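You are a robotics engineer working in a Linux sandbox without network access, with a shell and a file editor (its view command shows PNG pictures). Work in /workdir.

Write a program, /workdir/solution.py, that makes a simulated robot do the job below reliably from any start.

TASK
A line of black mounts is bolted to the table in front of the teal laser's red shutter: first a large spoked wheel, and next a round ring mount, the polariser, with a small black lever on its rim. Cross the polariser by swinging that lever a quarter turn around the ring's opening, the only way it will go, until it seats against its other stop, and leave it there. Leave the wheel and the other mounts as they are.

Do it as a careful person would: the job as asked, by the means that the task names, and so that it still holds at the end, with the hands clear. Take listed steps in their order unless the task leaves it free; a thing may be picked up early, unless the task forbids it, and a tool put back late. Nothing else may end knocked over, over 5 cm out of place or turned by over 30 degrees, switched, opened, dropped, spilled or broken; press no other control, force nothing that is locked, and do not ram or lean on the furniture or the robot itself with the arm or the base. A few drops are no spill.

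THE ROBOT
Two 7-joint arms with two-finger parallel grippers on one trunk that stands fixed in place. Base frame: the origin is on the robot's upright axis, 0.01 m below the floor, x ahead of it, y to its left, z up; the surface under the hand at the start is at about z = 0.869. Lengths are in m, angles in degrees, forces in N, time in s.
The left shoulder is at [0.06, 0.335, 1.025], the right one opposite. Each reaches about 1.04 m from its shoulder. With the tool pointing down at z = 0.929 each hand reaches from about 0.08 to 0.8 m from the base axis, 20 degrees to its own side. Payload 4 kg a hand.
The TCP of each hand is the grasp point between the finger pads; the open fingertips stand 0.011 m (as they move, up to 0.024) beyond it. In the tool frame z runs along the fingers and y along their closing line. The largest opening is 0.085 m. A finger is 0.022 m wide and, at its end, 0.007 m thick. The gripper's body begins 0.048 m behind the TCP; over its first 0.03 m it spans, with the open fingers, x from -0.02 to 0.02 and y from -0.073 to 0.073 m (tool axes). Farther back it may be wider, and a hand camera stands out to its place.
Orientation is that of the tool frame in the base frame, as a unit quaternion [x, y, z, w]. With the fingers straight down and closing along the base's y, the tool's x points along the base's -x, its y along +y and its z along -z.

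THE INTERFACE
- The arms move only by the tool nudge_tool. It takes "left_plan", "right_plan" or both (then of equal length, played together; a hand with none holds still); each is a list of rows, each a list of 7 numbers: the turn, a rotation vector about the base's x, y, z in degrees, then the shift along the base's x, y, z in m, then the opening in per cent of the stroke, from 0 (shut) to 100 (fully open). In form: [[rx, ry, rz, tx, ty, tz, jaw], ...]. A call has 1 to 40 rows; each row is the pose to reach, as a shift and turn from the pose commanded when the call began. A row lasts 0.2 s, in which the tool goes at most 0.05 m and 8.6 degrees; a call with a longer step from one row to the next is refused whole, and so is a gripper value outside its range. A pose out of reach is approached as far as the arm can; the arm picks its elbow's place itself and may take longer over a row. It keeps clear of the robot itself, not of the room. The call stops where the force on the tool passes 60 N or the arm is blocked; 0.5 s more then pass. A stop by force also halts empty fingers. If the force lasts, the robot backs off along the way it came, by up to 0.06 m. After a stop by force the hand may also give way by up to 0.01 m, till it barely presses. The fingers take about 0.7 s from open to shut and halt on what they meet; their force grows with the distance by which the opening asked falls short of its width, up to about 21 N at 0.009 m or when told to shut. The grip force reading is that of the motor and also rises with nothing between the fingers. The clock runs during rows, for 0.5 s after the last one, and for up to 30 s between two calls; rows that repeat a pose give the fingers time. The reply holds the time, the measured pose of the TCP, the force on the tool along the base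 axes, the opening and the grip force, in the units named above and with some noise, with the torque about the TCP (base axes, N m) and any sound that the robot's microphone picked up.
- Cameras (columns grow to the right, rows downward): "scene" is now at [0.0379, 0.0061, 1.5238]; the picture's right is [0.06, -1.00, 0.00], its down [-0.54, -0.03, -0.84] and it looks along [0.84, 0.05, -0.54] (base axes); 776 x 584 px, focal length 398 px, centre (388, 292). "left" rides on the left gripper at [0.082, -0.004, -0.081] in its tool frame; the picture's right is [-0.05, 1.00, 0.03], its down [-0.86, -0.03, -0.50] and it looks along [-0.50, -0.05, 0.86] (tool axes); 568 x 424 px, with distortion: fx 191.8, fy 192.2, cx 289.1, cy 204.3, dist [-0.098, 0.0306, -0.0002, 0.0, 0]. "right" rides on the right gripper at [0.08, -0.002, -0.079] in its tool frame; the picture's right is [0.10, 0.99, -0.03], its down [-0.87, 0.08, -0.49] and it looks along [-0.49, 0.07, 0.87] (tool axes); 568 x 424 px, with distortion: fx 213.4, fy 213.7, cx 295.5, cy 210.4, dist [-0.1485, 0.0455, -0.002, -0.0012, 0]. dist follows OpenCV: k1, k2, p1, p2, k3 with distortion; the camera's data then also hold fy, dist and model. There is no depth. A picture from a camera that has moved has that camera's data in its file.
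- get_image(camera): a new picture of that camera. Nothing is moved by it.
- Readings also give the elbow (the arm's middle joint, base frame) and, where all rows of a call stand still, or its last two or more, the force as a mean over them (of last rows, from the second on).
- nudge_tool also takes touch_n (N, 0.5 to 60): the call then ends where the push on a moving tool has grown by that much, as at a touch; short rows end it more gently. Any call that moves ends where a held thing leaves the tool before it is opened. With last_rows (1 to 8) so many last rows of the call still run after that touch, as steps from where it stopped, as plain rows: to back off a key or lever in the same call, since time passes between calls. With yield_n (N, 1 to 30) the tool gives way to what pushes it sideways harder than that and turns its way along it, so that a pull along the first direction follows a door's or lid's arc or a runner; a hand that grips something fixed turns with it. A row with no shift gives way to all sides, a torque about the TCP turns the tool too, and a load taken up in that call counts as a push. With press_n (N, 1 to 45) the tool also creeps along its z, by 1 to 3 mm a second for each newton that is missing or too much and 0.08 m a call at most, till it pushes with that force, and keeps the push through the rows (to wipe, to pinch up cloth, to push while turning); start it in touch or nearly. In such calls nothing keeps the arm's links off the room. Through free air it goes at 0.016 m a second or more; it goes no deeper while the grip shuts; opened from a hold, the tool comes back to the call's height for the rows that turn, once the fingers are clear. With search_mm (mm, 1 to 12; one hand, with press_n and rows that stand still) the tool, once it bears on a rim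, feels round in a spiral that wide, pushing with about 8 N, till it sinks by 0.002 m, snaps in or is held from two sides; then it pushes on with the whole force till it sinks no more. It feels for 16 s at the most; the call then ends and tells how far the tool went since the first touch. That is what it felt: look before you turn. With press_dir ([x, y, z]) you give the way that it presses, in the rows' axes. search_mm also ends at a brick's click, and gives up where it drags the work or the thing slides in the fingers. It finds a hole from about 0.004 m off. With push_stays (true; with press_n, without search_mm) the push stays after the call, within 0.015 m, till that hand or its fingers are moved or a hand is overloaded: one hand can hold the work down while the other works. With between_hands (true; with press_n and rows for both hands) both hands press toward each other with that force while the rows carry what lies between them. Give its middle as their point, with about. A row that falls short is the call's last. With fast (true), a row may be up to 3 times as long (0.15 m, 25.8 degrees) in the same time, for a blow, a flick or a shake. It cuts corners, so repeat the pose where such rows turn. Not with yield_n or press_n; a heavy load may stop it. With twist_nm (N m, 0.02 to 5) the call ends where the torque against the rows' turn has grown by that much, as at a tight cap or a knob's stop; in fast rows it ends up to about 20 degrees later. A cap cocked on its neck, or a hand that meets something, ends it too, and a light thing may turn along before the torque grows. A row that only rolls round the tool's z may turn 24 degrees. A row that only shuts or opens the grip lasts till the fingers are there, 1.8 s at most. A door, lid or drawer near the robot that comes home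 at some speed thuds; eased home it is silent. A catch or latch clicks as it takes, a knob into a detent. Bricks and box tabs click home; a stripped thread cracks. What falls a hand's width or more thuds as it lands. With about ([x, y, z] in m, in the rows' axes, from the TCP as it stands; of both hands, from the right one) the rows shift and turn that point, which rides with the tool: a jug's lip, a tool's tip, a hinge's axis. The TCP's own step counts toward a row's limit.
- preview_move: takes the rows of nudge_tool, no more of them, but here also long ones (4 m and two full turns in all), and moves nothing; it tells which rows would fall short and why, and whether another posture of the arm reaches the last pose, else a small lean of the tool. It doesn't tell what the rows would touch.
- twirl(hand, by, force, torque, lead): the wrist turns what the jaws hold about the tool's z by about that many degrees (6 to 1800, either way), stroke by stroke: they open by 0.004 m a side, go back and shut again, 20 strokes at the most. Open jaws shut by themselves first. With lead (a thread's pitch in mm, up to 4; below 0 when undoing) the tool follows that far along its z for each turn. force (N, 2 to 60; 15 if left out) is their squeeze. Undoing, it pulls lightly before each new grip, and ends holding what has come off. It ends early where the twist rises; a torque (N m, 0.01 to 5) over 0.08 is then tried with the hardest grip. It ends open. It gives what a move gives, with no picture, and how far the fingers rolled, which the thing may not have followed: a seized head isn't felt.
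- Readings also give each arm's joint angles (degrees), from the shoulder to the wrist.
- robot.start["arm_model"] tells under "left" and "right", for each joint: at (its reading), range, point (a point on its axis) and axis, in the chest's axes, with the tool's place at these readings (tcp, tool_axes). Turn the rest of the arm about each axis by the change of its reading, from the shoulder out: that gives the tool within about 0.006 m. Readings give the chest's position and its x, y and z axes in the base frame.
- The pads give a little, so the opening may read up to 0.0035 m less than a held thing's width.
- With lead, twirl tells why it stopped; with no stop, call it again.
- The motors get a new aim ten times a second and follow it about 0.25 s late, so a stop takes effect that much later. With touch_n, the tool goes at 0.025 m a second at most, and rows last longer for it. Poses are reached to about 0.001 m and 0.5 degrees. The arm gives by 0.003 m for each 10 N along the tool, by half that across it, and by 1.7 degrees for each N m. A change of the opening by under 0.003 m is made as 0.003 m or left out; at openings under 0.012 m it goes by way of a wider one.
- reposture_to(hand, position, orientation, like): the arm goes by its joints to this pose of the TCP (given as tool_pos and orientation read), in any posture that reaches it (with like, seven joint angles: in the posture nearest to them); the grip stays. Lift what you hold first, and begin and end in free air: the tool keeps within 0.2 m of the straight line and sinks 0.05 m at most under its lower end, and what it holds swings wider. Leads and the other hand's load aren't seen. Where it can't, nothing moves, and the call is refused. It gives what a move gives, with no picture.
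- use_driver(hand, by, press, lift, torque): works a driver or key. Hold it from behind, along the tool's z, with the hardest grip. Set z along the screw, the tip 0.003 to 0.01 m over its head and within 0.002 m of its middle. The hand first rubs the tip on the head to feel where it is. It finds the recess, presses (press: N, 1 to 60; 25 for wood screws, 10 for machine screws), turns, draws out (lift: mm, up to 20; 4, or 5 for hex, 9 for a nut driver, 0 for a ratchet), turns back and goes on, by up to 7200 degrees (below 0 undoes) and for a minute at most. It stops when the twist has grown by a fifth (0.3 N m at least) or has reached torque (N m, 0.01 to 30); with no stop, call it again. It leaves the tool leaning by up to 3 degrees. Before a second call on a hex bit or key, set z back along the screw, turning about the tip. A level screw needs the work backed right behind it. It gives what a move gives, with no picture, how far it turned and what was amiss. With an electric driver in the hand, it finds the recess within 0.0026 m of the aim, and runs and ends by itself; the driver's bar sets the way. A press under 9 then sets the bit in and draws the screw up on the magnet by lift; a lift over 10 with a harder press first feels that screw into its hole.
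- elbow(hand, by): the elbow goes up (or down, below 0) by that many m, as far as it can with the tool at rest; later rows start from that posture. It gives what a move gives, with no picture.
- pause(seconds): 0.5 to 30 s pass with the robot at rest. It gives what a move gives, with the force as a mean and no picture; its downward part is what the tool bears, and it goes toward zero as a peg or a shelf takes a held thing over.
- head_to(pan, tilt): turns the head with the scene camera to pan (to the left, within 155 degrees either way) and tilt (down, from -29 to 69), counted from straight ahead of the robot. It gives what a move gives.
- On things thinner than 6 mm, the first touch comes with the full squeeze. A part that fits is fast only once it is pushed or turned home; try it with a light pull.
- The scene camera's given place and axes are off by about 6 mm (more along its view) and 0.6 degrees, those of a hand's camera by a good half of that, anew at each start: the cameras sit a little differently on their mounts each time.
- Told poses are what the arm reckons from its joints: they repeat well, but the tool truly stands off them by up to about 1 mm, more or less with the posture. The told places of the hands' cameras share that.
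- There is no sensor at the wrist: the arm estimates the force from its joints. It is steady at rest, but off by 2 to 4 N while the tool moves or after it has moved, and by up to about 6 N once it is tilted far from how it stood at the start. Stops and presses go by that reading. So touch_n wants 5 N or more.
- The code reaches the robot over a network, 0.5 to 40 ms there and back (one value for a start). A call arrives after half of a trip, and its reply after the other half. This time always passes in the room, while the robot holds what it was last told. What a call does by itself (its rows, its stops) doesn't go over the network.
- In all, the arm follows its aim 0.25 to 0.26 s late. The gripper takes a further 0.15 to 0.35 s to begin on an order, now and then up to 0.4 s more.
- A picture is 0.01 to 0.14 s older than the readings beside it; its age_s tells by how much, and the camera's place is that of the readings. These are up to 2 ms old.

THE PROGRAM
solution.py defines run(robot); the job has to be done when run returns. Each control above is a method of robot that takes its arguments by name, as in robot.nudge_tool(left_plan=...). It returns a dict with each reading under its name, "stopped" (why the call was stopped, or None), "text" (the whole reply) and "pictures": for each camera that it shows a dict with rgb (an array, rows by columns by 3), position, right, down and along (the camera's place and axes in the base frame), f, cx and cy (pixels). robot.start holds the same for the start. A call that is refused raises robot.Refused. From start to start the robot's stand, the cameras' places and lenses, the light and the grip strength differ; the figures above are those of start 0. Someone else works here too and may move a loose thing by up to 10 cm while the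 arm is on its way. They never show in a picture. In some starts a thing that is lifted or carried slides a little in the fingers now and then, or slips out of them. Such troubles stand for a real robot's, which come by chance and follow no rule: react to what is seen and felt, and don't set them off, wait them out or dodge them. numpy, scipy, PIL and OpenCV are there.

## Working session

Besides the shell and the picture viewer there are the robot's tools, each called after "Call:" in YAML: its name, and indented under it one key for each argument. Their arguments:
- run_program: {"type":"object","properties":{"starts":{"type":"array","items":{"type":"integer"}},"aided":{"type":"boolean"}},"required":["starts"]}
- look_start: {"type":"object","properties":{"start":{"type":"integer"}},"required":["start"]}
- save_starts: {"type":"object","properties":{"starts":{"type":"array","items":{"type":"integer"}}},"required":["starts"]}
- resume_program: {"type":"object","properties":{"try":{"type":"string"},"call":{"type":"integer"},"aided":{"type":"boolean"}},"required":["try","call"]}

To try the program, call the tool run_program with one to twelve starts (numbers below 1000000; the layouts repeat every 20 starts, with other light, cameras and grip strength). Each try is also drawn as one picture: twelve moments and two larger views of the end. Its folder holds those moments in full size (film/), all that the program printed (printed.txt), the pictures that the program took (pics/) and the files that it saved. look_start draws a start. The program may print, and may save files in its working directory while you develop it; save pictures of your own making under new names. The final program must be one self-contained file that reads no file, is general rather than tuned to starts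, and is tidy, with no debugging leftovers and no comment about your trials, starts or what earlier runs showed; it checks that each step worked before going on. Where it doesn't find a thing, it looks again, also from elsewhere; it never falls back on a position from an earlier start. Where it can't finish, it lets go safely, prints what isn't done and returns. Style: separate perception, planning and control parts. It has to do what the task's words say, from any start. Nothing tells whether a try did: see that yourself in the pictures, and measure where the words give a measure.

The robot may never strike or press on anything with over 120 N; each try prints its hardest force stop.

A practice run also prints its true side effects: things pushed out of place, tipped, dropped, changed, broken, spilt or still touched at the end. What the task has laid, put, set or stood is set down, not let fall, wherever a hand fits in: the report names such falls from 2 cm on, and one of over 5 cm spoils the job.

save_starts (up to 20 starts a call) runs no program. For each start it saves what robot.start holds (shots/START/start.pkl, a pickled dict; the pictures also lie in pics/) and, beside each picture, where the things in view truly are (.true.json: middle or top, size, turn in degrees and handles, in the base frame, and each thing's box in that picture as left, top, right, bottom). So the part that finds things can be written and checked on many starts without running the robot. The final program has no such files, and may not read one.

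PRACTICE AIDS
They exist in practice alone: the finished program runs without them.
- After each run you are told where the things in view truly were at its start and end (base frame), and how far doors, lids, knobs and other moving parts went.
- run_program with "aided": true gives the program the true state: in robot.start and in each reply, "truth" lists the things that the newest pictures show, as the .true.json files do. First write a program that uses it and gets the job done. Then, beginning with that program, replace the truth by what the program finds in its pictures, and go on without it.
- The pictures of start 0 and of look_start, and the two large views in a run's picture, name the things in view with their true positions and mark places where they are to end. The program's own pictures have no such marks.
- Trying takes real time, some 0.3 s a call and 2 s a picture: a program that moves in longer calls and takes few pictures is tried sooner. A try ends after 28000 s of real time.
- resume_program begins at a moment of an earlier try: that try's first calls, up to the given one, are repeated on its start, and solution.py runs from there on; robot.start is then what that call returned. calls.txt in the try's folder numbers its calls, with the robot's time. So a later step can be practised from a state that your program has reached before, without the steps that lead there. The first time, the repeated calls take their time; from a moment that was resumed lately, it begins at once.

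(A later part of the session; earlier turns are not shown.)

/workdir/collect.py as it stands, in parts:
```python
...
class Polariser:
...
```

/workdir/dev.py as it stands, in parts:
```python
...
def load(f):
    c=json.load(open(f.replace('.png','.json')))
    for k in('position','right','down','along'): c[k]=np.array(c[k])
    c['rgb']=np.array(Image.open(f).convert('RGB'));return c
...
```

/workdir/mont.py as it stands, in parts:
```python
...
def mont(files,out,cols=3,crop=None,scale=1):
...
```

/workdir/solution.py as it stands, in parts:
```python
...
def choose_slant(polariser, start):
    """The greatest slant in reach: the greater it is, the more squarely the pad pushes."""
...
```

Call:
run_program:
  starts: [211,212,213,214,215,216,217,218,219]

```text
start 211: the program ran to its end; ended at 83 s after 53 calls; force stops 0; side effects: none; picture: runs/015_start211/film.png
truly, at the start (base frame, m): polariser lever middle [0.849, 0.138, 0.956], turned to 0.0 degrees (shut 0.0, open 90.0); long steel post middle [0.537, 0.338, 0.902], turned -71.0 degrees; beam viewing card middle [0.569, 0.044, 0.852], turned -65.0 degrees; meter on key middle [0.587, -0.31, 0.904], slid to -0.0 (shut 0.0, open 0.001); short steel post middle [0.668, 0.355, 0.89], turned -97.0 degrees; power meter middle [0.637, -0.268, 0.892], turned -93.0 degrees; meter zero key middle [0.587, -0.31, 0.873], slid to -0.0 (shut 0.0, open 0.001); cap screw middle [0.513, -0.348, 0.856], turned -33.0 degrees; blue glass filter middle [0.67, 0.143, 0.881], turned -133.0 degrees; laser safety glasses middle [0.635, 0.501, 0.875], turned -118.0 degrees; post holder thumbscrew middle [0.679, 0.073, 0.899], turned to 0.0 degrees (shut 0.0, open 360.0); red glass filter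 middle [0.693, 0.168, 0.881], turned -133.0 degrees; hex key middle [0.686, -0.082, 0.854], turned -44.0 degrees; cap screw middle [0.535, -0.369, 0.856], turned 17.0 degrees; grey glass filter middle [0.716, 0.192, 0.881], turned -133.0 degrees; filter rack middle [0.697, 0.172, 0.864], turned -133.0 degrees
truly, at the end (base frame, m): polariser lever middle [0.84, 0.139, 0.947], turned to 90.0 degrees (shut 0.0, open 90.0); post holder thumbscrew middle [0.679, 0.073, 0.899], turned to 0.0 degrees (shut 0.0, open 360.0); blue glass filter middle [0.67, 0.143, 0.881], turned -133.0 degrees; red glass filter middle [0.693, 0.168, 0.881], turned -133.0 degrees; grey glass filter middle [0.716, 0.192, 0.881], turned -133.0 degrees; filter rack middle [0.697, 0.172, 0.864], turned -133.0 degrees; hex key middle [0.686, -0.082, 0.854], turned -44.0 degrees; flip beam block middle [0.905, -0.133, 0.929], turned to 90.0 degrees (shut 0.0, open 90.0); beam viewing card middle [0.569, 0.044, 0.852], turned -65.0 degrees; filter wheel middle [0.858, 0.308, 0.973], turned to 0.0 degrees (shut 0.0, open 270.0); long steel post middle [0.537, 0.338, 0.902], turned -71.0 degrees; lint-free wipe middle [1.002, 0.162, 0.852], its own corners [[0.906, 0.204, 0.852], [0.906, 0.204, 0.853], [1.096, 0.21, 0.853], [1.096, 0.21, 0.852]], 52% lying open; laser safety glasses middle [0.635, 0.501, 0.875], turned -118.0 degrees; short steel post middle [0.668, 0.355, 0.89], turned -97.0 degrees; power meter middle [0.637, -0.268, 0.892], turned -93.0 degrees; screw dish middle [1.043, -0.116, 0.872], turned -148.0 degrees
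truly, parts that move: polariser lever turns from 0 (shut) to 90 (open) degrees: 0 at the start, 0 to 90 on the way, 90 at the end; meter on key slides from 0 (shut) to 1 (open) mm: -0 at the start, -0 to -0 on the way, -0 at the end; meter zero key slides from 0 (shut) to 1 (open) mm: -0 at the start, -0 to -0 on the way, -0 at the end; post holder thumbscrew turns from 0 (shut) to 360 (open) degrees: 0 at the start, 0 to 0 on the way, 0 at the end; flip beam block turns from 0 (shut) to 90 (open) degrees: 90 at the start, 90 to 90 on the way, 90 at the end; filter wheel turns from 0 (shut) to 270 (open) degrees: 0 at the start, 0 to 0 on the way, 0 at the end; beam shutter turns from 0 (shut) to 70 (open) degrees: -0 at the start, -0 to -0 on the way, -0 at the end
The polariser is crossed: its lever is on the stop, seen at 92 degrees.

start 212: the program ran to its end; ended at 83 s after 53 calls; force stops 0; side effects: none; picture: runs/015_start212/film.png
truly, at the start (base frame, m): polariser lever middle [0.929, 0.048, 0.978], turned to 0.0 degrees (shut 0.0, open 90.0); beam viewing card middle [0.614, -0.142, 0.873], turned -45.0 degrees; long steel post middle [0.682, 0.215, 0.923], turned -45.0 degrees; blue glass filter middle [0.686, 0.084, 0.903], turned -126.0 degrees; red glass filter middle [0.705, 0.111, 0.903], turned -126.0 degrees
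truly, at the end (base frame, m): polariser lever middle [0.92, 0.047, 0.969], turned to 90.0 degrees (shut 0.0, open 90.0); post holder thumbscrew middle [0.767, -0.04, 0.921], turned to 0.0 degrees (shut 0.0, open 360.0); flip beam block middle [1.021, -0.217, 0.951], turned to 90.0 degrees (shut 0.0, open 90.0); blue glass filter middle [0.686, 0.084, 0.903], turned -126.0 degrees; red glass filter middle [0.705, 0.111, 0.903], turned -126.0 degrees; filter wheel middle [0.916, 0.22, 0.996], turned to 0.0 degrees (shut 0.0, open 270.0); grey glass filter middle [0.725, 0.139, 0.903], turned -126.0 degrees; filter rack middle [0.709, 0.116, 0.885], turned -126.0 degrees; hex key middle [0.742, -0.257, 0.875], turned 22.0 degrees; beam viewing card middle [0.614, -0.142, 0.873], turned -45.0 degrees; lint-free wipe middle [1.08, 0.092, 0.873], its own corners [[0.978, 0.122, 0.873], [0.978, 0.122, 0.874], [1.168, 0.153, 0.874], [1.168, 0.153, 0.873]], 52% lying open; long steel post middle [0.682, 0.215, 0.923], turned -45.0 degrees; laser safety glasses middle [0.65, 0.402, 0.897], turned -86.0 degrees; screw dish middle [1.144, -0.113, 0.893], turned -142.0 degrees; short steel post middle [0.731, 0.26, 0.911], turned -72.0 degrees; power meter middle [0.769, -0.387, 0.914], turned -86.0 degrees
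truly, parts that move: polariser lever turns from 0 (shut) to 90 (open) degrees: 0 at the start, 0 to 90 on the way, 90 at the end; post holder thumbscrew turns from 0 (shut) to 360 (open) degrees: 0 at the start, 0 to 0 on the way, 0 at the end; meter on key slides from 0 (shut) to 1 (open) mm: -0 at the start, -0 to -0 on the way, -0 at the end; meter zero key slides from 0 (shut) to 1 (open) mm: -0 at the start, -0 to -0 on the way, -0 at the end; flip beam block turns from 0 (shut) to 90 (open) degrees: 90 at the start, 90 to 90 on the way, 90 at the end; filter wheel turns from 0 (shut) to 270 (open) degrees: 0 at the start, 0 to 0 on the way, 0 at the end; beam shutter turns from 0 (shut) to 70 (open) degrees: -0 at the start, -0 to -0 on the way, -0 at the end
The polariser is crossed: its lever is on the stop, seen at 92 degrees.

start 213: the program ran to its end; ended at 87 s after 53 calls; force stops 0; side effects: none; picture: runs/015_start213/film.png
truly, at the start (base frame, m): polariser lever middle [0.915, -0.18, 1.051], turned to 0.0 degrees (shut 0.0, open 90.0); long steel post middle [0.635, 0.108, 0.991], turned -67.0 degrees; red glass filter middle [0.625, -0.089, 0.969], turned -121.0 degrees; blue glass filter middle [0.607, -0.12, 0.969], turned -121.0 degrees; grey glass filter middle [0.644, -0.058, 0.969], turned -121.0 degrees; filter rack middle [0.629, -0.084, 0.95], turned -121.0 degrees; laser safety glasses middle [0.682, 0.236, 0.963], turned -79.0 degrees; short steel post middle [0.718, -0.01, 0.978], turned -69.0 degrees; beam viewing card middle [0.638, -0.305, 0.937], turned -76.0 degrees
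truly, at the end (base frame, m): polariser lever middle [0.905, -0.179, 1.041], turned to 90.0 degrees (shut 0.0, open 90.0); post holder thumbscrew middle [0.727, -0.248, 0.989], turned to 0.0 degrees (shut 0.0, open 360.0); beam viewing card middle [0.638, -0.305, 0.937], turned -76.0 degrees; flip beam block middle [0.971, -0.479, 1.021], turned to 90.0 degrees (shut 0.0, open 90.0); filter wheel middle [0.93, 0.007, 1.07], turned to 0.0 degrees (shut 0.0, open 270.0); blue glass filter middle [0.607, -0.12, 0.969], turned -121.0 degrees; hex key middle [0.752, -0.465, 0.939], turned -29.0 degrees; red glass filter middle [0.625, -0.089, 0.969], turned -121.0 degrees; short steel post middle [0.718, -0.01, 0.978], turned -69.0 degrees; grey glass filter middle [0.644, -0.058, 0.969], turned -121.0 degrees; filter rack middle [0.629, -0.084, 0.95], turned -121.0 degrees; lint-free wipe middle [1.084, -0.158, 0.937], its own corners [[0.979, -0.109, 0.937], [0.979, -0.109, 0.938], [1.188, -0.107, 0.937], [1.188, -0.106, 0.937]], 52% lying open; laser safety glasses middle [0.682, 0.236, 0.963], turned -79.0 degrees; screw dish middle [1.104, -0.456, 0.958], turned -113.0 degrees; power meter middle [0.672, -0.621, 0.981], turned -94.0 degrees
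truly, parts that move: polariser lever turns from 0 (shut) to 90 (open) degrees: 0 at the start, 0 to 90 on the way, 90 at the end; post holder thumbscrew turns from 0 (shut) to 360 (open) degrees: 0 at the start, 0 to 0 on the way, 0 at the end; filter wheel turns from 0 (shut) to 270 (open) degrees: 0 at the start, 0 to 0 on the way, 0 at the end; flip beam block turns from 0 (shut) to 90 (open) degrees: 90 at the start, 90 to 90 on the way, 90 at the end; beam shutter turns from 0 (shut) to 70 (open) degrees: -0 at the start, -0 to -0 on the way, -0 at the end
The polariser is crossed: its lever is on the stop, seen at 91 degrees.

start 214: the program ran to its end; ended at 86 s after 54 calls; force stops 0; side effects: none; picture: runs/015_start214/film.png
truly, at the start (base frame, m): polariser lever middle [0.957, 0.008, 0.981], turned to 0.0 degrees (shut 0.0, open 90.0)
truly, at the end (base frame, m): polariser lever middle [0.948, 0.008, 0.972], turned to 90.0 degrees (shut 0.0, open 90.0); post holder thumbscrew middle [0.793, -0.081, 0.923], turned to 0.0 degrees (shut 0.0, open 360.0); beam viewing card middle [0.711, -0.116, 0.875], turned -122.0 degrees; flip beam block middle [1.051, -0.259, 0.953], turned to 90.0 degrees (shut 0.0, open 90.0); filter wheel middle [0.944, 0.183, 0.999], turned to 0.0 degrees (shut 0.0, open 270.0); red glass filter middle [0.725, 0.079, 0.904], turned -143.0 degrees; grey glass filter middle [0.752, 0.1, 0.904], turned -143.0 degrees; blue glass filter middle [0.698, 0.059, 0.904], turned -143.0 degrees; hex key middle [0.812, -0.273, 0.877], turned -14.0 degrees; filter rack middle [0.73, 0.083, 0.887], turned -143.0 degrees; short steel post middle [0.778, 0.199, 0.913], turned -89.0 degrees; lint-free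 wipe middle [1.11, 0.053, 0.875], its own corners [[1.006, 0.083, 0.875], [1.006, 0.083, 0.875], [1.198, 0.115, 0.875], [1.198, 0.115, 0.875]], 52% lying open; power meter middle [0.796, -0.432, 0.916], turned -86.0 degrees; long steel post middle [0.704, 0.221, 0.925], turned -128.0 degrees; sensor lead middle [0.952, -0.449, 0.905]; beam shutter middle [0.955, 0.312, 0.991], turned to -0.0 degrees (shut 0.0, open 70.0)
truly, parts that move: polariser lever turns from 0 (shut) to 90 (open) degrees: 0 at the start, 0 to 90 on the way, 90 at the end; post holder thumbscrew turns from 0 (shut) to 360 (open) degrees: 0 at the start, 0 to 0 on the way, 0 at the end; meter on key slides from 0 (shut) to 1 (open) mm: -0 at the start, -0 to -0 on the way, -0 at the end; meter zero key slides from 0 (shut) to 1 (open) mm: -0 at the start, -0 to -0 on the way, -0 at the end; filter wheel turns from 0 (shut) to 270 (open) degrees: 0 at the start, 0 to 0 on the way, 0 at the end; flip beam block turns from 0 (shut) to 90 (open) degrees: 90 at the start, 90 to 90 on the way, 90 at the end; beam shutter turns from 0 (shut) to 70 (open) degrees: -0 at the start, -0 to -0 on the way, -0 at the end; laser power knob turns from 0 (shut) to 270 (open) degrees: 135 at the start, 135 to 135 on the way, 135 at the end
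The polariser is crossed: its lever is on the stop, seen at 92 degrees.

start 215: the program ran to its end; ended at 83 s after 52 calls; force stops 0; side effects: none; picture: runs/015_start215/film.png
truly, at the start (base frame, m): polariser lever middle [0.881, 0.035, 1.046], turned to 0.0 degrees (shut 0.0, open 90.0); beam viewing card middle [0.536, -0.183, 0.934], turned -85.0 degrees; short steel post middle [0.567, 0.184, 0.974], turned -88.0 degrees; long steel post middle [0.603, 0.286, 0.987], turned -73.0 degrees; laser safety glasses middle [0.604, 0.407, 0.959], turned -86.0 degrees; post holder thumbscrew middle [0.709, -0.061, 0.985], turned to 0.0 degrees (shut 0.0, open 360.0)
truly, at the end (base frame, m): polariser lever middle [0.871, 0.034, 1.036], turned to 90.0 degrees (shut 0.0, open 90.0); post holder thumbscrew middle [0.709, -0.061, 0.985], turned to 0.0 degrees (shut 0.0, open 360.0); blue glass filter middle [0.721, 0.016, 0.965], turned -69.0 degrees; red glass filter middle [0.708, 0.05, 0.965], turned -69.0 degrees; grey glass filter middle [0.695, 0.083, 0.965], turned -69.0 degrees; filter rack middle [0.706, 0.055, 0.947], turned -69.0 degrees; flip beam block middle [0.982, -0.247, 1.017], turned to 90.0 degrees (shut 0.0, open 90.0); laser safety glasses middle [0.604, 0.407, 0.959], turned -86.0 degrees; filter wheel middle [0.865, 0.219, 1.065], turned to 0.0 degrees (shut 0.0, open 270.0); long steel post middle [0.603, 0.286, 0.987], turned -73.0 degrees; hex key middle [0.652, -0.297, 0.936], turned 8.0 degrees; beam viewing card middle [0.536, -0.183, 0.934], turned -85.0 degrees; lint-free wipe middle [1.042, 0.083, 0.934], its own corners [[0.932, 0.115, 0.933], [0.932, 0.114, 0.934], [1.135, 0.15, 0.934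], [1.135, 0.15, 0.933]], 52% lying open; screw dish middle [1.088, -0.169, 0.955], turned -60.0 degrees; short steel post middle [0.567, 0.184, 0.974], turned -88.0 degrees; power meter middle [0.714, -0.432, 0.977], turned -85.0 degrees
truly, parts that move: polariser lever turns from 0 (shut) to 90 (open) degrees: 0 at the start, 0 to 90 on the way, 90 at the end; post holder thumbscrew turns from 0 (shut) to 360 (open) degrees: 0 at the start, 0 to 0 on the way, 0 at the end; meter on key slides from 0 (shut) to 2 (open) mm: -0 at the start, -0 to -0 on the way, -0 at the end; meter zero key slides from 0 (shut) to 2 (open) mm: -0 at the start, -0 to -0 on the way, -0 at the end; flip beam block turns from 0 (shut) to 90 (open) degrees: 90 at the start, 90 to 90 on the way, 90 at the end; filter wheel turns from 0 (shut) to 270 (open) degrees: 0 at the start, 0 to 0 on the way, 0 at the end; beam shutter turns from 0 (shut) to 70 (open) degrees: -0 at the start, -0 to -0 on the way, -0 at the end
The polariser is crossed: its lever is on the stop, seen at 92 degrees.

start 216: the program ran to its end; ended at 88 s after 54 calls; force stops 0; side effects: none; picture: runs/015_start216/film.png
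truly, at the start (base frame, m): polariser lever middle [0.908, 0.028, 0.947], turned to 0.0 degrees (shut 0.0, open 90.0); grey glass filter middle [0.656, 0.125, 0.874], turned -99.0 degrees; red glass filter middle [0.65, 0.092, 0.874], turned -99.0 degrees; long steel post middle [0.665, 0.231, 0.894], turned -119.0 degrees; blue glass filter middle [0.645, 0.06, 0.874], turned -99.0 degrees; filter rack middle [0.651, 0.098, 0.857], turned -99.0 degrees; short steel post middle [0.746, 0.264, 0.882], turned -135.0 degrees; beam viewing card middle [0.579, -0.153, 0.845], turned -66.0 degrees; post holder thumbscrew middle [0.737, -0.027, 0.891], turned to 0.0 degrees (shut 0.0, open 360.0); laser safety glasses middle [0.709, 0.416, 0.868], turned -88.0 degrees
truly, at the end (base frame, m): polariser lever middle [0.899, 0.029, 0.938], turned to 90.0 degrees (shut 0.0, open 90.0); post holder thumbscrew middle [0.737, -0.027, 0.891], turned to 0.0 degrees (shut 0.0, open 360.0); blue glass filter middle [0.645, 0.06, 0.874], turned -99.0 degrees; flip beam block middle [0.948, -0.24, 0.92], turned to 90.0 degrees (shut 0.0, open 90.0); hex key middle [0.725, -0.186, 0.847], turned -53.0 degrees; red glass filter middle [0.65, 0.092, 0.874], turned -99.0 degrees; filter wheel middle [0.926, 0.195, 0.964], turned to 0.0 degrees (shut 0.0, open 270.0); grey glass filter middle [0.656, 0.125, 0.874], turned -99.0 degrees; filter rack middle [0.651, 0.098, 0.857], turned -99.0 degrees; beam viewing card middle [0.579, -0.153, 0.845], turned -66.0 degrees; lint-free wipe middle [1.059, 0.043, 0.845], its own corners [[0.967, 0.09, 0.845], [0.967, 0.09, 0.846], [1.153, 0.086, 0.846], [1.153, 0.086, 0.845]], 52% lying open; long steel post middle [0.665, 0.231, 0.894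], turned -119.0 degrees; short steel post middle [0.746, 0.264, 0.882], turned -135.0 degrees; power meter middle [0.678, -0.358, 0.884], turned -96.0 degrees; laser safety glasses middle [0.709, 0.416, 0.868], turned -88.0 degrees; screw dish middle [1.121, -0.192, 0.864], turned -76.0 degrees
truly, parts that move: polariser lever turns from 0 (shut) to 90 (open) degrees: 0 at the start, 0 to 90 on the way, 90 at the end; post holder thumbscrew turns from 0 (shut) to 360 (open) degrees: 0 at the start, 0 to 0 on the way, 0 at the end; meter on key slides from 0 (shut) to 1 (open) mm: -0 at the start, -0 to -0 on the way, -0 at the end; meter zero key slides from 0 (shut) to 1 (open) mm: -0 at the start, -0 to -0 on the way, -0 at the end; flip beam block turns from 0 (shut) to 90 (open) degrees: 90 at the start, 90 to 90 on the way, 90 at the end; filter wheel turns from 0 (shut) to 270 (open) degrees: 0 at the start, 0 to 0 on the way, 0 at the end; beam shutter turns from 0 (shut) to 70 (open) degrees: -0 at the start, -0 to -0 on the way, -0 at the end
The polariser is crossed: its lever is on the stop, seen at 92 degrees.

start 217: the program ran to its end; ended at 90 s after 56 calls; force stops 0; side effects: none; picture: runs/015_start217/film.png
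truly, at the start (base frame, m): polariser lever middle [0.865, 0.073, 0.976], turned to 0.0 degrees (shut 0.0, open 90.0); beam viewing card middle [0.56, -0.131, 0.871], turned -123.0 degrees; long steel post middle [0.59, 0.205, 0.921], turned -87.0 degrees; post holder thumbscrew middle [0.701, -0.014, 0.919], turned to 0.0 degrees (shut 0.0, open 360.0); short steel post middle [0.612, 0.286, 0.909], turned -101.0 degrees; grey glass filter middle [0.668, 0.12, 0.9], turned -36.0 degrees; red glass filter middle [0.696, 0.1, 0.9], turned -36.0 degrees
truly, at the end (base frame, m): polariser lever middle [0.856, 0.072, 0.967], turned to 90.0 degrees (shut 0.0, open 90.0); post holder thumbscrew middle [0.701, -0.014, 0.919], turned to 0.0 degrees (shut 0.0, open 360.0); blue glass filter middle [0.723, 0.081, 0.9], turned -36.0 degrees; red glass filter middle [0.696, 0.1, 0.9], turned -36.0 degrees; grey glass filter middle [0.668, 0.12, 0.9], turned -36.0 degrees; filter rack middle [0.691, 0.104, 0.883], turned -36.0 degrees; flip beam block middle [0.955, -0.195, 0.949], turned to 90.0 degrees (shut 0.0, open 90.0); filter wheel middle [0.854, 0.246, 0.994], turned to 0.0 degrees (shut 0.0, open 270.0); hex key middle [0.727, -0.209, 0.873], turned -11.0 degrees; beam viewing card middle [0.56, -0.131, 0.871], turned -123.0 degrees; long steel post middle [0.59, 0.205, 0.921], turned -87.0 degrees; lint-free wipe middle [1.017, 0.115, 0.871], its own corners [[0.914, 0.146, 0.871], [0.914, 0.146, 0.871], [1.106, 0.176, 0.871], [1.106, 0.176, 0.871]], 52% lying open; laser safety glasses middle [0.607, 0.436, 0.895], turned -69.0 degrees; screw dish middle [1.059, -0.156, 0.891], turned -129.0 degrees; power meter middle [0.699, -0.364, 0.912], turned -86.0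 degrees; short steel post middle [0.612, 0.286, 0.909], turned -101.0 degrees
truly, parts that move: polariser lever turns from 0 (shut) to 90 (open) degrees: 0 at the start, 0 to 90 on the way, 90 at the end; post holder thumbscrew turns from 0 (shut) to 360 (open) degrees: 0 at the start, 0 to 0 on the way, 0 at the end; meter on key slides from 0 (shut) to 1 (open) mm: -0 at the start, -0 to -0 on the way, -0 at the end; meter zero key slides from 0 (shut) to 1 (open) mm: -0 at the start, -0 to -0 on the way, -0 at the end; flip beam block turns from 0 (shut) to 90 (open) degrees: 90 at the start, 90 to 90 on the way, 90 at the end; filter wheel turns from 0 (shut) to 270 (open) degrees: 0 at the start, 0 to 0 on the way, 0 at the end; beam shutter turns from 0 (shut) to 70 (open) degrees: -0 at the start, -0 to -0 on the way, -0 at the end
The polariser is crossed: its lever is on the stop, seen at 91 degrees.

start 218: the program ran to its end; ended at 90 s after 53 calls; force stops 0; side effects: none; picture: runs/015_start218/film.png
truly, at the start (base frame, m): polariser lever middle [0.921, 0.035, 1.07], turned to 0.0 degrees (shut 0.0, open 90.0); grey glass filter middle [0.633, 0.149, 0.987], turned -73.0 degrees; beam viewing card middle [0.607, -0.097, 0.954], turned -42.0 degrees; red glass filter middle [0.644, 0.114, 0.987], turned -73.0 degrees; filter rack middle [0.642, 0.12, 0.968], turned -73.0 degrees; blue glass filter middle [0.654, 0.078, 0.987], turned -73.0 degrees; long steel post middle [0.661, 0.287, 1.01], turned -141.0 degrees; hex key middle [0.668, -0.204, 0.956], turned -30.0 degrees; meter on key middle [0.597, -0.448, 1.012], slid to -0.0 (shut 0.0, open 0.002)
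truly, at the end (base frame, m): polariser lever middle [0.911, 0.036, 1.06], turned to 90.0 degrees (shut 0.0, open 90.0); post holder thumbscrew middle [0.727, -0.027, 1.007], turned to 0.0 degrees (shut 0.0, open 360.0); blue glass filter middle [0.654, 0.078, 0.987], turned -73.0 degrees; flip beam block middle [0.966, -0.272, 1.04], turned to 90.0 degrees (shut 0.0, open 90.0); filter wheel middle [0.944, 0.225, 1.09], turned to 0.0 degrees (shut 0.0, open 270.0); red glass filter middle [0.644, 0.114, 0.987], turned -73.0 degrees; beam viewing card middle [0.607, -0.097, 0.954], turned -42.0 degrees; hex key middle [0.668, -0.204, 0.956], turned -30.0 degrees; filter rack middle [0.642, 0.12, 0.968], turned -73.0 degrees; grey glass filter middle [0.633, 0.149, 0.987], turned -73.0 degrees; short steel post middle [0.767, 0.241, 0.996], turned -148.0 degrees; laser safety glasses middle [0.701, 0.453, 0.98], turned -60.0 degrees; lint-free wipe middle [1.095, 0.05, 0.954], its own corners [[0.99, 0.105, 0.954], [0.99, 0.105, 0.955], [1.202, 0.098, 0.955], [1.202, 0.098, 0.954]], 52% lying open; long steel post middle [0.661, 0.287, 1.01], turned -141.0 degrees; power meter middle [0.656, -0.404, 0.999], turned -97.0 degrees
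truly, parts that move: polariser lever turns from 0 (shut) to 90 (open) degrees: 0 at the start, 0 to 90 on the way, 90 at the end; meter on key slides from 0 (shut) to 2 (open) mm: -0 at the start, -0 to -0 on the way, -0 at the end; post holder thumbscrew turns from 0 (shut) to 360 (open) degrees: 0 at the start, 0 to 0 on the way, 0 at the end; meter zero key slides from 0 (shut) to 2 (open) mm: -0 at the start, -0 to -0 on the way, -0 at the end; flip beam block turns from 0 (shut) to 90 (open) degrees: 90 at the start, 90 to 90 on the way, 90 at the end; filter wheel turns from 0 (shut) to 270 (open) degrees: 0 at the start, 0 to 0 on the way, 0 at the end; beam shutter turns from 0 (shut) to 70 (open) degrees: -0 at the start, -0 to -0 on the way, -0 at the end; laser power knob turns from 0 (shut) to 270 (open) degrees: 135 at the start, 135 to 135 on the way, 135 at the end
The polariser is crossed: its lever is on the stop, seen at 89 degrees.

start 219: the program ran to its end; ended at 87 s after 54 calls; force stops 0; side effects: none; picture: runs/015_start219/film.png
truly, at the start (base frame, m): polariser lever middle [0.873, 0.074, 0.988], turned to 0.0 degrees (shut 0.0, open 90.0); short steel post middle [0.574, 0.227, 0.921], turned -32.0 degrees; long steel post middle [0.627, 0.251, 0.933], turned -86.0 degrees; laser safety glasses middle [0.591, 0.417, 0.906], turned -30.0 degrees; beam viewing card middle [0.66, -0.11, 0.882], turned -129.0 degrees
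truly, at the end (base frame, m): polariser lever middle [0.864, 0.074, 0.979], turned to 90.0 degrees (shut 0.0, open 90.0); post holder thumbscrew middle [0.709, -0.016, 0.93], turned to 0.0 degrees (shut 0.0, open 360.0); blue glass filter middle [0.689, 0.099, 0.912], turned -82.0 degrees; red glass filter middle [0.684, 0.133, 0.912], turned -82.0 degrees; hex key middle [0.751, -0.16, 0.884], turned -67.0 degrees; beam viewing card middle [0.66, -0.11, 0.882], turned -129.0 degrees; flip beam block middle [0.968, -0.193, 0.961], turned to 90.0 degrees (shut 0.0, open 90.0); filter rack middle [0.684, 0.138, 0.894], turned -82.0 degrees; grey glass filter middle [0.68, 0.166, 0.912], turned -82.0 degrees; filter wheel middle [0.858, 0.249, 1.006], turned to 0.0 degrees (shut 0.0, open 270.0); laser safety glasses middle [0.591, 0.417, 0.906], turned -30.0 degrees; lint-free wipe middle [1.025, 0.12, 0.882], its own corners [[0.921, 0.149, 0.882], [0.921, 0.149, 0.883], [1.113, 0.182, 0.883], [1.113, 0.183, 0.882]], 52% lying open; long steel post middle [0.627, 0.251, 0.933], turned -86.0 degrees; short steel post middle [0.574, 0.227, 0.921], turned -32.0 degrees; power meter middle [0.714, -0.368, 0.923], turned -85.0 degrees; beam shutter middle [0.868, 0.379, 0.998], turned to -0.0 degrees (shut 0.0, open 70.0)
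truly, parts that move: polariser lever turns from 0 (shut) to 90 (open) degrees: 0 at the start, 0 to 90 on the way, 90 at the end; meter on key slides from 0 (shut) to 1 (open) mm: -0 at the start, -0 to -0 on the way, -0 at the end; post holder thumbscrew turns from 0 (shut) to 360 (open) degrees: 0 at the start, 0 to 0 on the way, 0 at the end; meter zero key slides from 0 (shut) to 1 (open) mm: -0 at the start, -0 to -0 on the way, -0 at the end; flip beam block turns from 0 (shut) to 90 (open) degrees: 90 at the start, 90 to 90 on the way, 90 at the end; filter wheel turns from 0 (shut) to 270 (open) degrees: 0 at the start, 0 to 0 on the way, 0 at the end; beam shutter turns from 0 (shut) to 70 (open) degrees: -0 at the start, -0 to -0 on the way, -0 at the end
The polariser is crossed: its lever is on the stop, seen at 93 degrees.
```

```bash
cd /workdir && cp solution.py sol_v1.py && cat mont.py && cat dev.py && ls runs/014_start0/film && python3 -c "
from mont import mont
import glob
mont(sorted(glob.glob('runs/014_start0/pics/0*_right.png'))[1:],'m1.png',3,None,1)
"
```

```text
import sys
from PIL import Image
def mont(files,out,cols=3,crop=None,scale=1):
    ims=[Image.open(f).convert('RGB') if isinstance(f,str) else Image.fromarray(f) for f in files]
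    if crop: ims=[i.crop(crop) for i in ims]
    ims=[i.resize((int(i.width*scale),int(i.height*scale)),Image.LANCZOS) for i in ims]
    w=max(i.width for i in ims);h=max(i.height for i in ims)
    M=Image.new('RGB',(w*cols,h*((len(ims)+cols-1)//cols)))
    for k,i in enumerate(ims): M.paste(i,(w*(k%cols),h*(k//cols)))
    M.save(out)
import json,glob,numpy as np,cv2
from PIL import Image
from mont import mont
def load(f):
    c=json.load(open(f.replace('.png','.json')))
    for k in('position','right','down','along'): c[k]=np.array(c[k])
    c['rgb']=np.array(Image.open(f).convert('RGB'));return c
def proj(c,P):
    P=np.asarray(P,float)-c['position']
    z=P@c['along'];x=P@c['right']/z;y=P@c['down']/z
    if 'dist' in c:
        k1,k2,p1,p2,k3=c['dist'];r=x*x+y*y;g=1+k1*r+k2*r*r+k3*r**3
        x,y=x*g+2*p1*x*y+p2*(r+2*x*x),y*g+p1*(r+2*y*y)+2*p2*x*y
    return np.stack([c['cx']+c['f']*x,c['cy']+c.get('fy',c['f'])*y],-1)
def zoom(c,ctr,half=60,s=7,lines=(),grid=False,gam=0.55):
    u,v=np.round(proj(c,ctr)).astype(int);u0,v0=u-half,v-half
    im=np.array(Image.fromarray(c['rgb']).crop((u0,v0,u+half,v+half)))
    im=(255*(im/255)**gam).astype('uint8');im=cv2.resize(im,None,fx=s,fy=s,interpolation=cv2.INTER_CUBIC)
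    for L in lines:
        p=(proj(c,L)-[u0,v0]+0.5)*s-0.5
        cv2.polylines(im,[np.round(p*16).astype(np.int32)],False,(0,255,0),1,cv2.LINE_AA,4)
    if grid:
        for a in range((u0//10+1)*10,u+half,10):
            cv2.putText(im,str(a),(int((a-u0+.5)*s)-12,10),0,0.35,(255,255,0))
            for b in range((v0//10+1)*10,v+half,10):
                cv2.circle(im,(int((a-u0+.5)*s),int((b-v0+.5)*s)),1,(255,255,0),-1)
                cv2.putText(im,str(b),(0,int((b-v0+.5)*s)+3),0,0.35,(255,255,0))
    return im
import pickle,re
def runs(pat='01[3-9]*'):
    for f in sorted(glob.glob(f'runs/{pat}/data.pkl')):
        d=pickle.load(open(f,'rb'));d['name']=f.split('/')[1][4:]
        t=d['t'];h=np.array(t['handles'][0]);d['L']=h[2]-t['pivot'][2];d['piv']=h-[0,0,d['L']]
        d['yaw']=np.degrees(np.arctan2(t['axis'][0],-t['axis'][1]))
        yield d
00_0s.png
01_13s.png
02_21s.png
03_27s.png
04_39s.png
05_44s.png
06_55s.png
07_60s.png
08_71s.png
09_76s.png
10_89s.png
11_92s.png
```

View /workdir/m1.png

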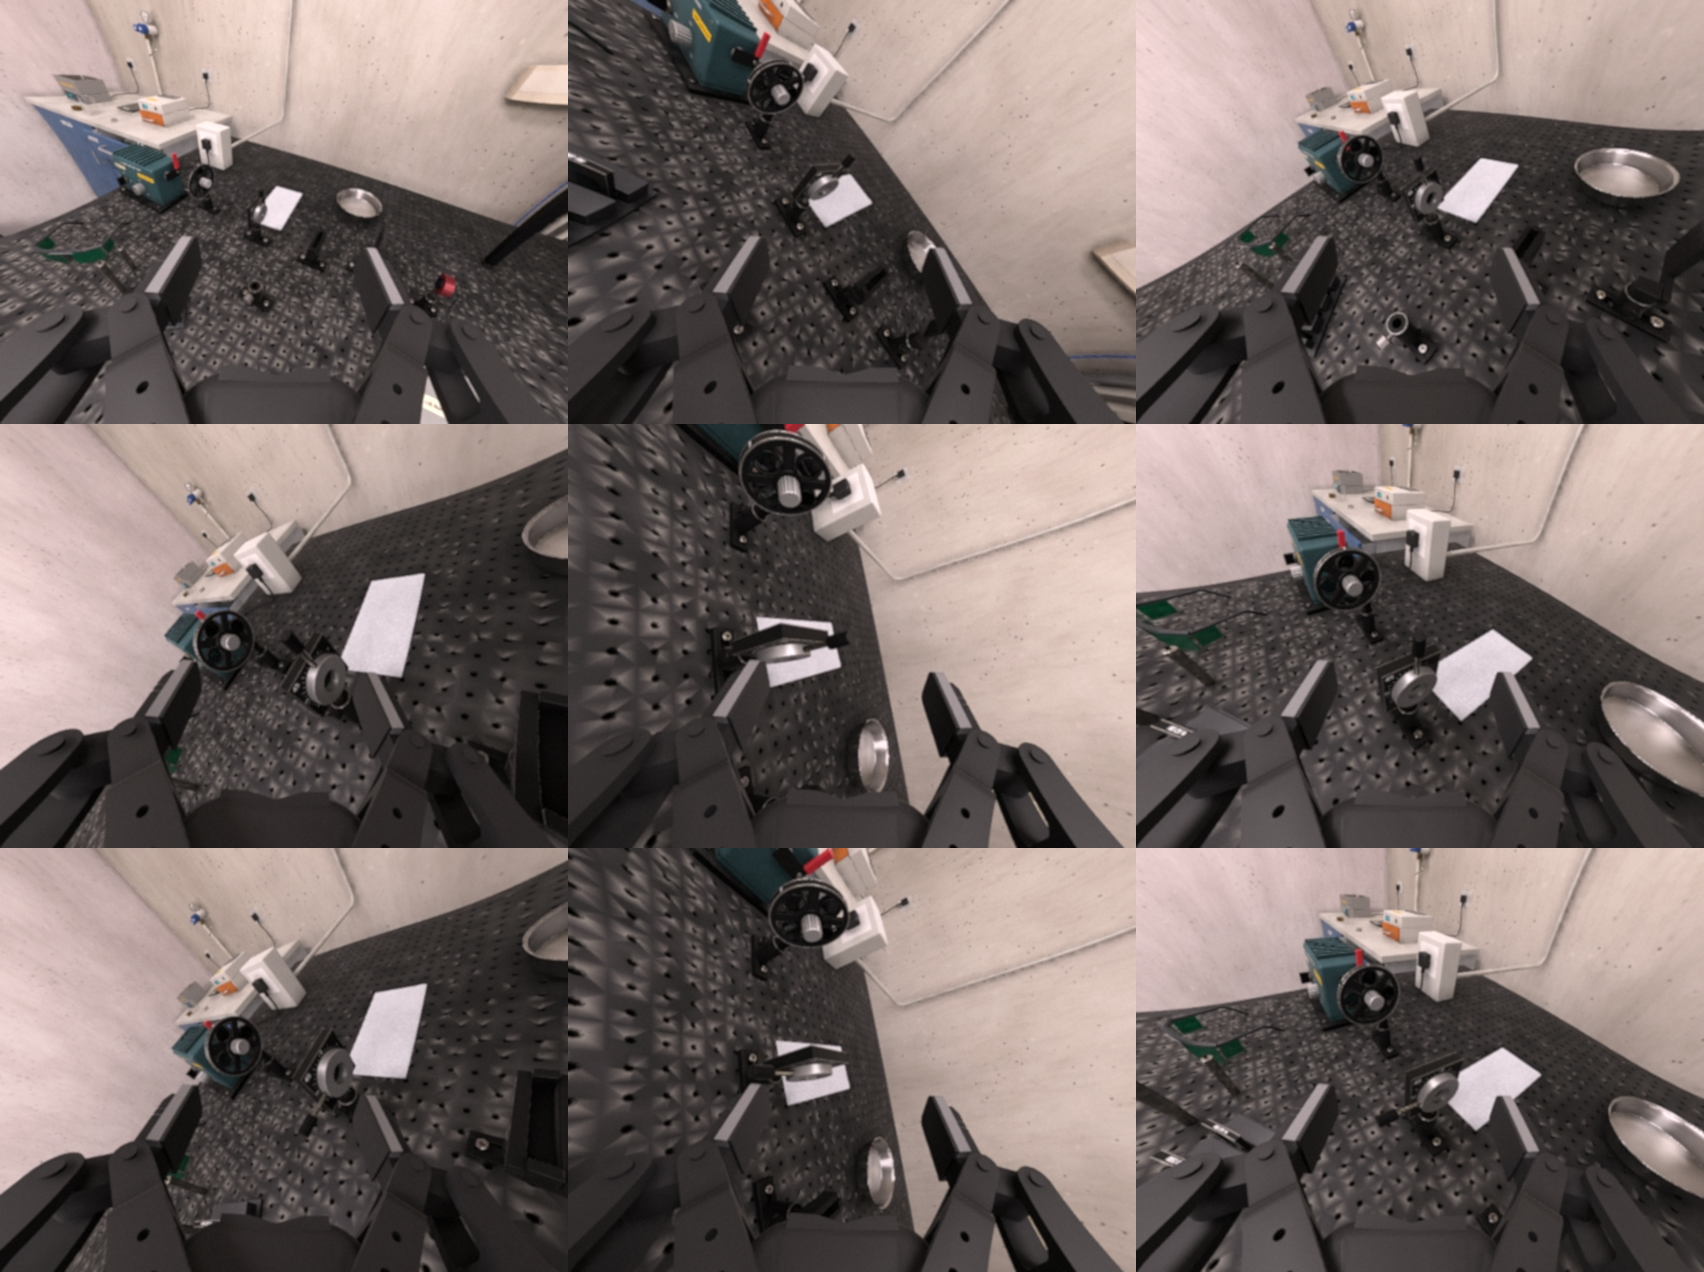

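```bash
cd /workdir && cat > reach.py <<'E'
import pickle,json,glob,numpy as np,solution as S
for s in range(20):
    st=pickle.load(open(f'shots/{s}/start.pkl','rb'))
    t=None
    for f in glob.glob(f'shots/{s}/**/*.true.json',recursive=True)+glob.glob(f'shots/{s+20}/**/*.true.json',recursive=True)+glob.glob(f'shots/{s+40}/**/*.true.json',recursive=True):
        j=json.load(open(f))
        items=j if isinstance(j,list) else j.get('things',j)
        for it in (items if isinstance(items,list) else [dict(name=k,**v) for k,v in items.items()]):
            if 'polariser' in it.get('name',''): t=it
    if t is None: print(s,'none');continue
    h=np.array(t['handles'][0]);L=h[2]-t['pivot'][2];yaw=np.degrees(np.arctan2(t['axis'][0],-t['axis'][1]))
    p=S.Polariser(h-[0,0,L],yaw,L)
    print(s,p.pivot.round(3),round(yaw,1),round(L,3),'slant',S.choose_slant(p,st),'rh',st['right_tool_pos'],'lh',st['left_tool_pos'], 'dz %.3f'%(st['right_tool_pos'][2]-p.pivot[2]))
print()
for x in (0.9,0.95,1.0,1.03,1.06):
    row=[]
    for y in(-0.25,-0.1,0,0.1,0.15,0.2,0.25):
        try: row.append(S.choose_slant(S.Polariser(np.array([x,y,0.97])),st))
        except S.Trouble: row.append(None)
    print(x,row)
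E
python3 reach.py
```

```text
0 [ 0.88  -0.051  0.964] -0.6 0.057 slant 62 rh [0.3439, -0.1527, 1.1969] lh [0.4273, 0.1702, 1.1312] dz 0.233
1 [0.905 0.009 0.933] 1.7 0.057 slant 62 rh [0.3458, -0.1488, 1.1664] lh [0.4157, 0.1966, 1.1544] dz 0.233
2 [ 0.893 -0.199  1.056] -6.9 0.063 slant 62 rh [0.3529, -0.2943, 1.2293] lh [0.3712, 0.0585, 1.2294] dz 0.173
3 [ 0.861 -0.02   0.923] -1.1 0.056 slant 62 rh [0.3308, -0.1787, 1.191] lh [0.4409, 0.1311, 1.1291] dz 0.268
4 [ 0.84  -0.076  0.955] 4.6 0.058 slant 62 rh [0.3403, -0.1601, 1.2168] lh [0.3526, 0.1311, 1.1639] dz 0.262
5 [0.986 0.004 0.944] -2.3 0.057 slant 48 rh [0.3502, -0.1377, 1.198] lh [0.3416, 0.1575, 1.1684] dz 0.254
6 [0.905 0.091 0.973] -5.7 0.058 slant 62 rh [0.352, -0.1319, 1.1733] lh [0.3966, 0.2325, 1.1686] dz 0.200
7 [ 0.844 -0.039  0.973] -5.8 0.058 slant 62 rh [0.3965, -0.2327, 1.1407] lh [0.4279, 0.1667, 1.1408] dz 0.168
8 [0.922 0.069 1.061] 6.9 0.065 slant 48 rh [0.3604, -0.1081, 1.2353] lh [0.3383, 0.1647, 1.2351] dz 0.174
9 [ 0.912 -0.078  0.945] -0.6 0.057 slant 62 rh [0.421, -0.1852, 1.142] lh [0.3646, 0.0932, 1.1649] dz 0.197
10 [0.888 0.074 0.934] 5.7 0.057 slant 61 rh [0.4241, -0.178, 1.1315] lh [0.3917, 0.242, 1.1883] dz 0.197
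11 [0.849 0.138 0.947] -2.9 0.057 slant 62 rh [0.3708, -0.0617, 1.1992] lh [0.3937, 0.237, 1.1529] dz 0.252
12 [0.929 0.047 0.969] 4.0 0.058 slant 54 rh [0.44, -0.1339, 1.1367] lh [0.3245, 0.1902, 1.1962] dz 0.168
13 [ 0.915 -0.18   1.041] -4.6 0.063 slant 62 rh [0.366, -0.2773, 1.2131] lh [0.3617, 0.1021, 1.2451] dz 0.172
14 [0.957 0.008 0.972] 4.6 0.058 slant 48 rh [0.4277, -0.1686, 1.1401] lh [0.3388, 0.1632, 1.1959] dz 0.168
15 [0.881 0.035 1.036] 4.6 0.062 slant 62 rh [0.3617, -0.1047, 1.2344] lh [0.3347, 0.1712, 1.2079] dz 0.198
16 [0.908 0.028 0.938] -6.3 0.056 slant 62 rh [0.4352, -0.1481, 1.1389] lh [0.331, 0.1774, 1.2141] dz 0.201
17 [0.865 0.072 0.967] 4.0 0.058 slant 62 rh [0.4452, -0.1136, 1.1355] lh [0.4048, 0.2172, 1.1352] dz 0.168
18 [0.921 0.034 1.06 ] -6.9 0.064 slant 62 rh [0.3551, -0.1254, 1.2343] lh [0.337, 0.1667, 1.2342] dz 0.174
19 [0.873 0.074 0.979] 4.6 0.059 slant 62 rh [0.3552, -0.1247, 1.1469] lh [0.4058, 0.2152, 1.1471] dz 0.168

0.9 [61, 62, 62, 62, 60, 54, 43]
0.95 [52, 56, 55, 50, 43, None, None]
1.0 [41, 44, 41, None, None, None, None]
1.03 [34, 35, 25, None, None, None, None]
1.06 [24, None, None, None, None, None, None]
```

```bash
cd /workdir && cat runs/014_start0/pics/013_right.json; echo; cat off.py; cat collect.py | head -60
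```

```text
{"position": [0.8255, -0.1744, 1.1165], "right": [0.4989, -0.6689, -0.5509], "down": [-0.7844, -0.0784, -0.6152], "along": [0.3684, 0.7392, -0.5639], "f": 213.4, "cx": 295.5, "cy": 210.4, "fy": 213.7, "dist": [-0.1485, 0.0455, -0.002, -0.0012, 0], "model": "radial", "age_s": 0.03}
import sys,time
from dev import runs,np
from solution import *
import solution as S
np.set_printoptions(suppress=True,linewidth=200,precision=1)
def V(d,k):
    c=d['V'][k];return View(c,Pose(c['tool'][0],Rotation.from_quat(c['tool'][1])))
if __name__=='__main__':
  rng=np.random.default_rng(0)
  for d in runs():
    t0=time.time()
    sh=find_shutter(V(d,'scene'),V(d,'A'))
    print(d['name'],'sh',None if sh is None else (sh-d['T']['beam shutter']['handles'][0])*1000,len(shutter_rays(V(d,'scene'))),len(shutter_rays(V(d,'A'))),end=' ')
    vs=[V(d,k) for k in 'BCDFG']
    r=search_polariser(vs[:2],sh+[-0.03,-0.31,-0.05])
    if r is None: print('NONE');continue
    print('rough',(r.pivot-d['piv'])*1000,end=' ')
    off=camera_offset(vs);vs=[v.remounted(off) for v in vs]
    r=search_polariser(vs,r.pivot)
    p=measure_polariser(vs,r)
    print('off',off*1000,'fit',(p.pivot-d['piv'])*1000,'%.1f %.1f'%(p.yaw-d['yaw'],(p.radius-d['L'])*1000),p.angle,'like %.2f'%likeness(patches_around(vs,p),p),end=' ')
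    vs=[V(d,k).remounted(off) for k in 'HI']
    p=measure_polariser(vs,p)
    print('after',p.angle,'%.2f'%likeness(patches_around(vs,p),p),'%.0fs'%(time.time()-t0))
import numpy as np, pickle
from dataclasses import dataclass
from scipy.spatial.transform import Rotation

UP = np.array([0.0, 0.0, 1.0])
def unit(v):
    return v / np.linalg.norm(v, axis=-1, keepdims=True)

@dataclass
class Polariser:
    pivot: np.ndarray
    yaw: float
    radius: float
    @property
    def ahead(self):
        return np.array([np.cos(np.radians(self.yaw)), np.sin(np.radians(self.yaw)), 0])
    def radial(self, a):
        return np.cos(np.radians(a)) * UP - np.sin(np.radians(a)) * self.ahead
    def tangent(self, a):
        return self.radial(a + 90)
    def knob(self, a):
        return self.pivot + self.radius * self.radial(a)
    def angle_of(self, p):
        return np.degrees(np.arctan2(-(p - self.pivot) @ self.ahead, (p - self.pivot) @ UP))

SHOULDER=np.array([0.06,-0.33,1.025]);HAND=0.3095;DEPTH=0.012
def heading(yaw,pitch):
    y,p=np.radians([yaw,pitch])
    return np.array([np.cos(p)*np.cos(y),np.cos(p)*np.sin(y),-np.sin(p)])
def attitude(yaw,pitch,roll=0):
    return Rotation.from_euler('ZYZ',[yaw,90+pitch,180+roll],degrees=True)
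def grip_pose(pol,slant,a):
    d=heading(pol.yaw+slant,14+10*np.clip(a/90,0,1));r=pol.radial(a)
    x=unit(r-(r@d)*d)
    return pol.knob(a)+0.001*r-DEPTH*d,Rotation.from_matrix(np.c_[x,np.cross(d,x),d])
def in_reach(pose):
    return np.linalg.norm(pose[0]-pose[1].apply([0,0,HAND])-SHOULDER)<0.722

class Arm:
    def __init__(self,robot,side):
        self.robot,self.side,self.reply=robot,side,robot.start
        self.aim=self.pose;self.jaw=100
    def read(self,n): return np.array(self.reply[f'{self.side}_{n}'])
    @property
    def pose(self): return self.read('tool_pos'),Rotation.from_quat(self.read('orientation'))
    def follow(self,poses,**k):
        p0,R0=self.aim
        rows=[[*(R*R0.inv()).as_rotvec(degrees=True),*(p-p0),self.jaw] for p,R in poses]
        self.reply=self.robot.nudge_tool(**{self.side+'_plan':rows},**k)
        self.aim=self.pose if self.reply['stopped'] else poses[-1]
        LOG.append((self.side,poses[-1][0],poses[-1][1].as_quat(),{k:v for k,v in self.reply.items() if k not in('pictures',)}))
        if self.reply['stopped']: print(self.reply['stopped'])
        if self.jaw>0 and (np.linalg.norm(self.pose[0]-self.aim[0])>0.006 or (self.pose[1]*self.aim[1].inv()).magnitude()>0.05): raise Exception(self.reply['text'])
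    def move(self,pose,step=0.03):
        p0,R0=self.aim;d=pose[0]-p0;rv=(pose[1]*R0.inv()).as_rotvec()
        n=int(max(np.linalg.norm(rv)/0.11,np.linalg.norm(d)/step))+1
        self.follow([(p0+d*u,Rotation.from_rotvec(rv*u)*R0) for u in np.arange(1,n+1)/n])
    def set_jaw(self,j):
        self.jaw=j;self.follow([self.aim])
LOG=[]
```

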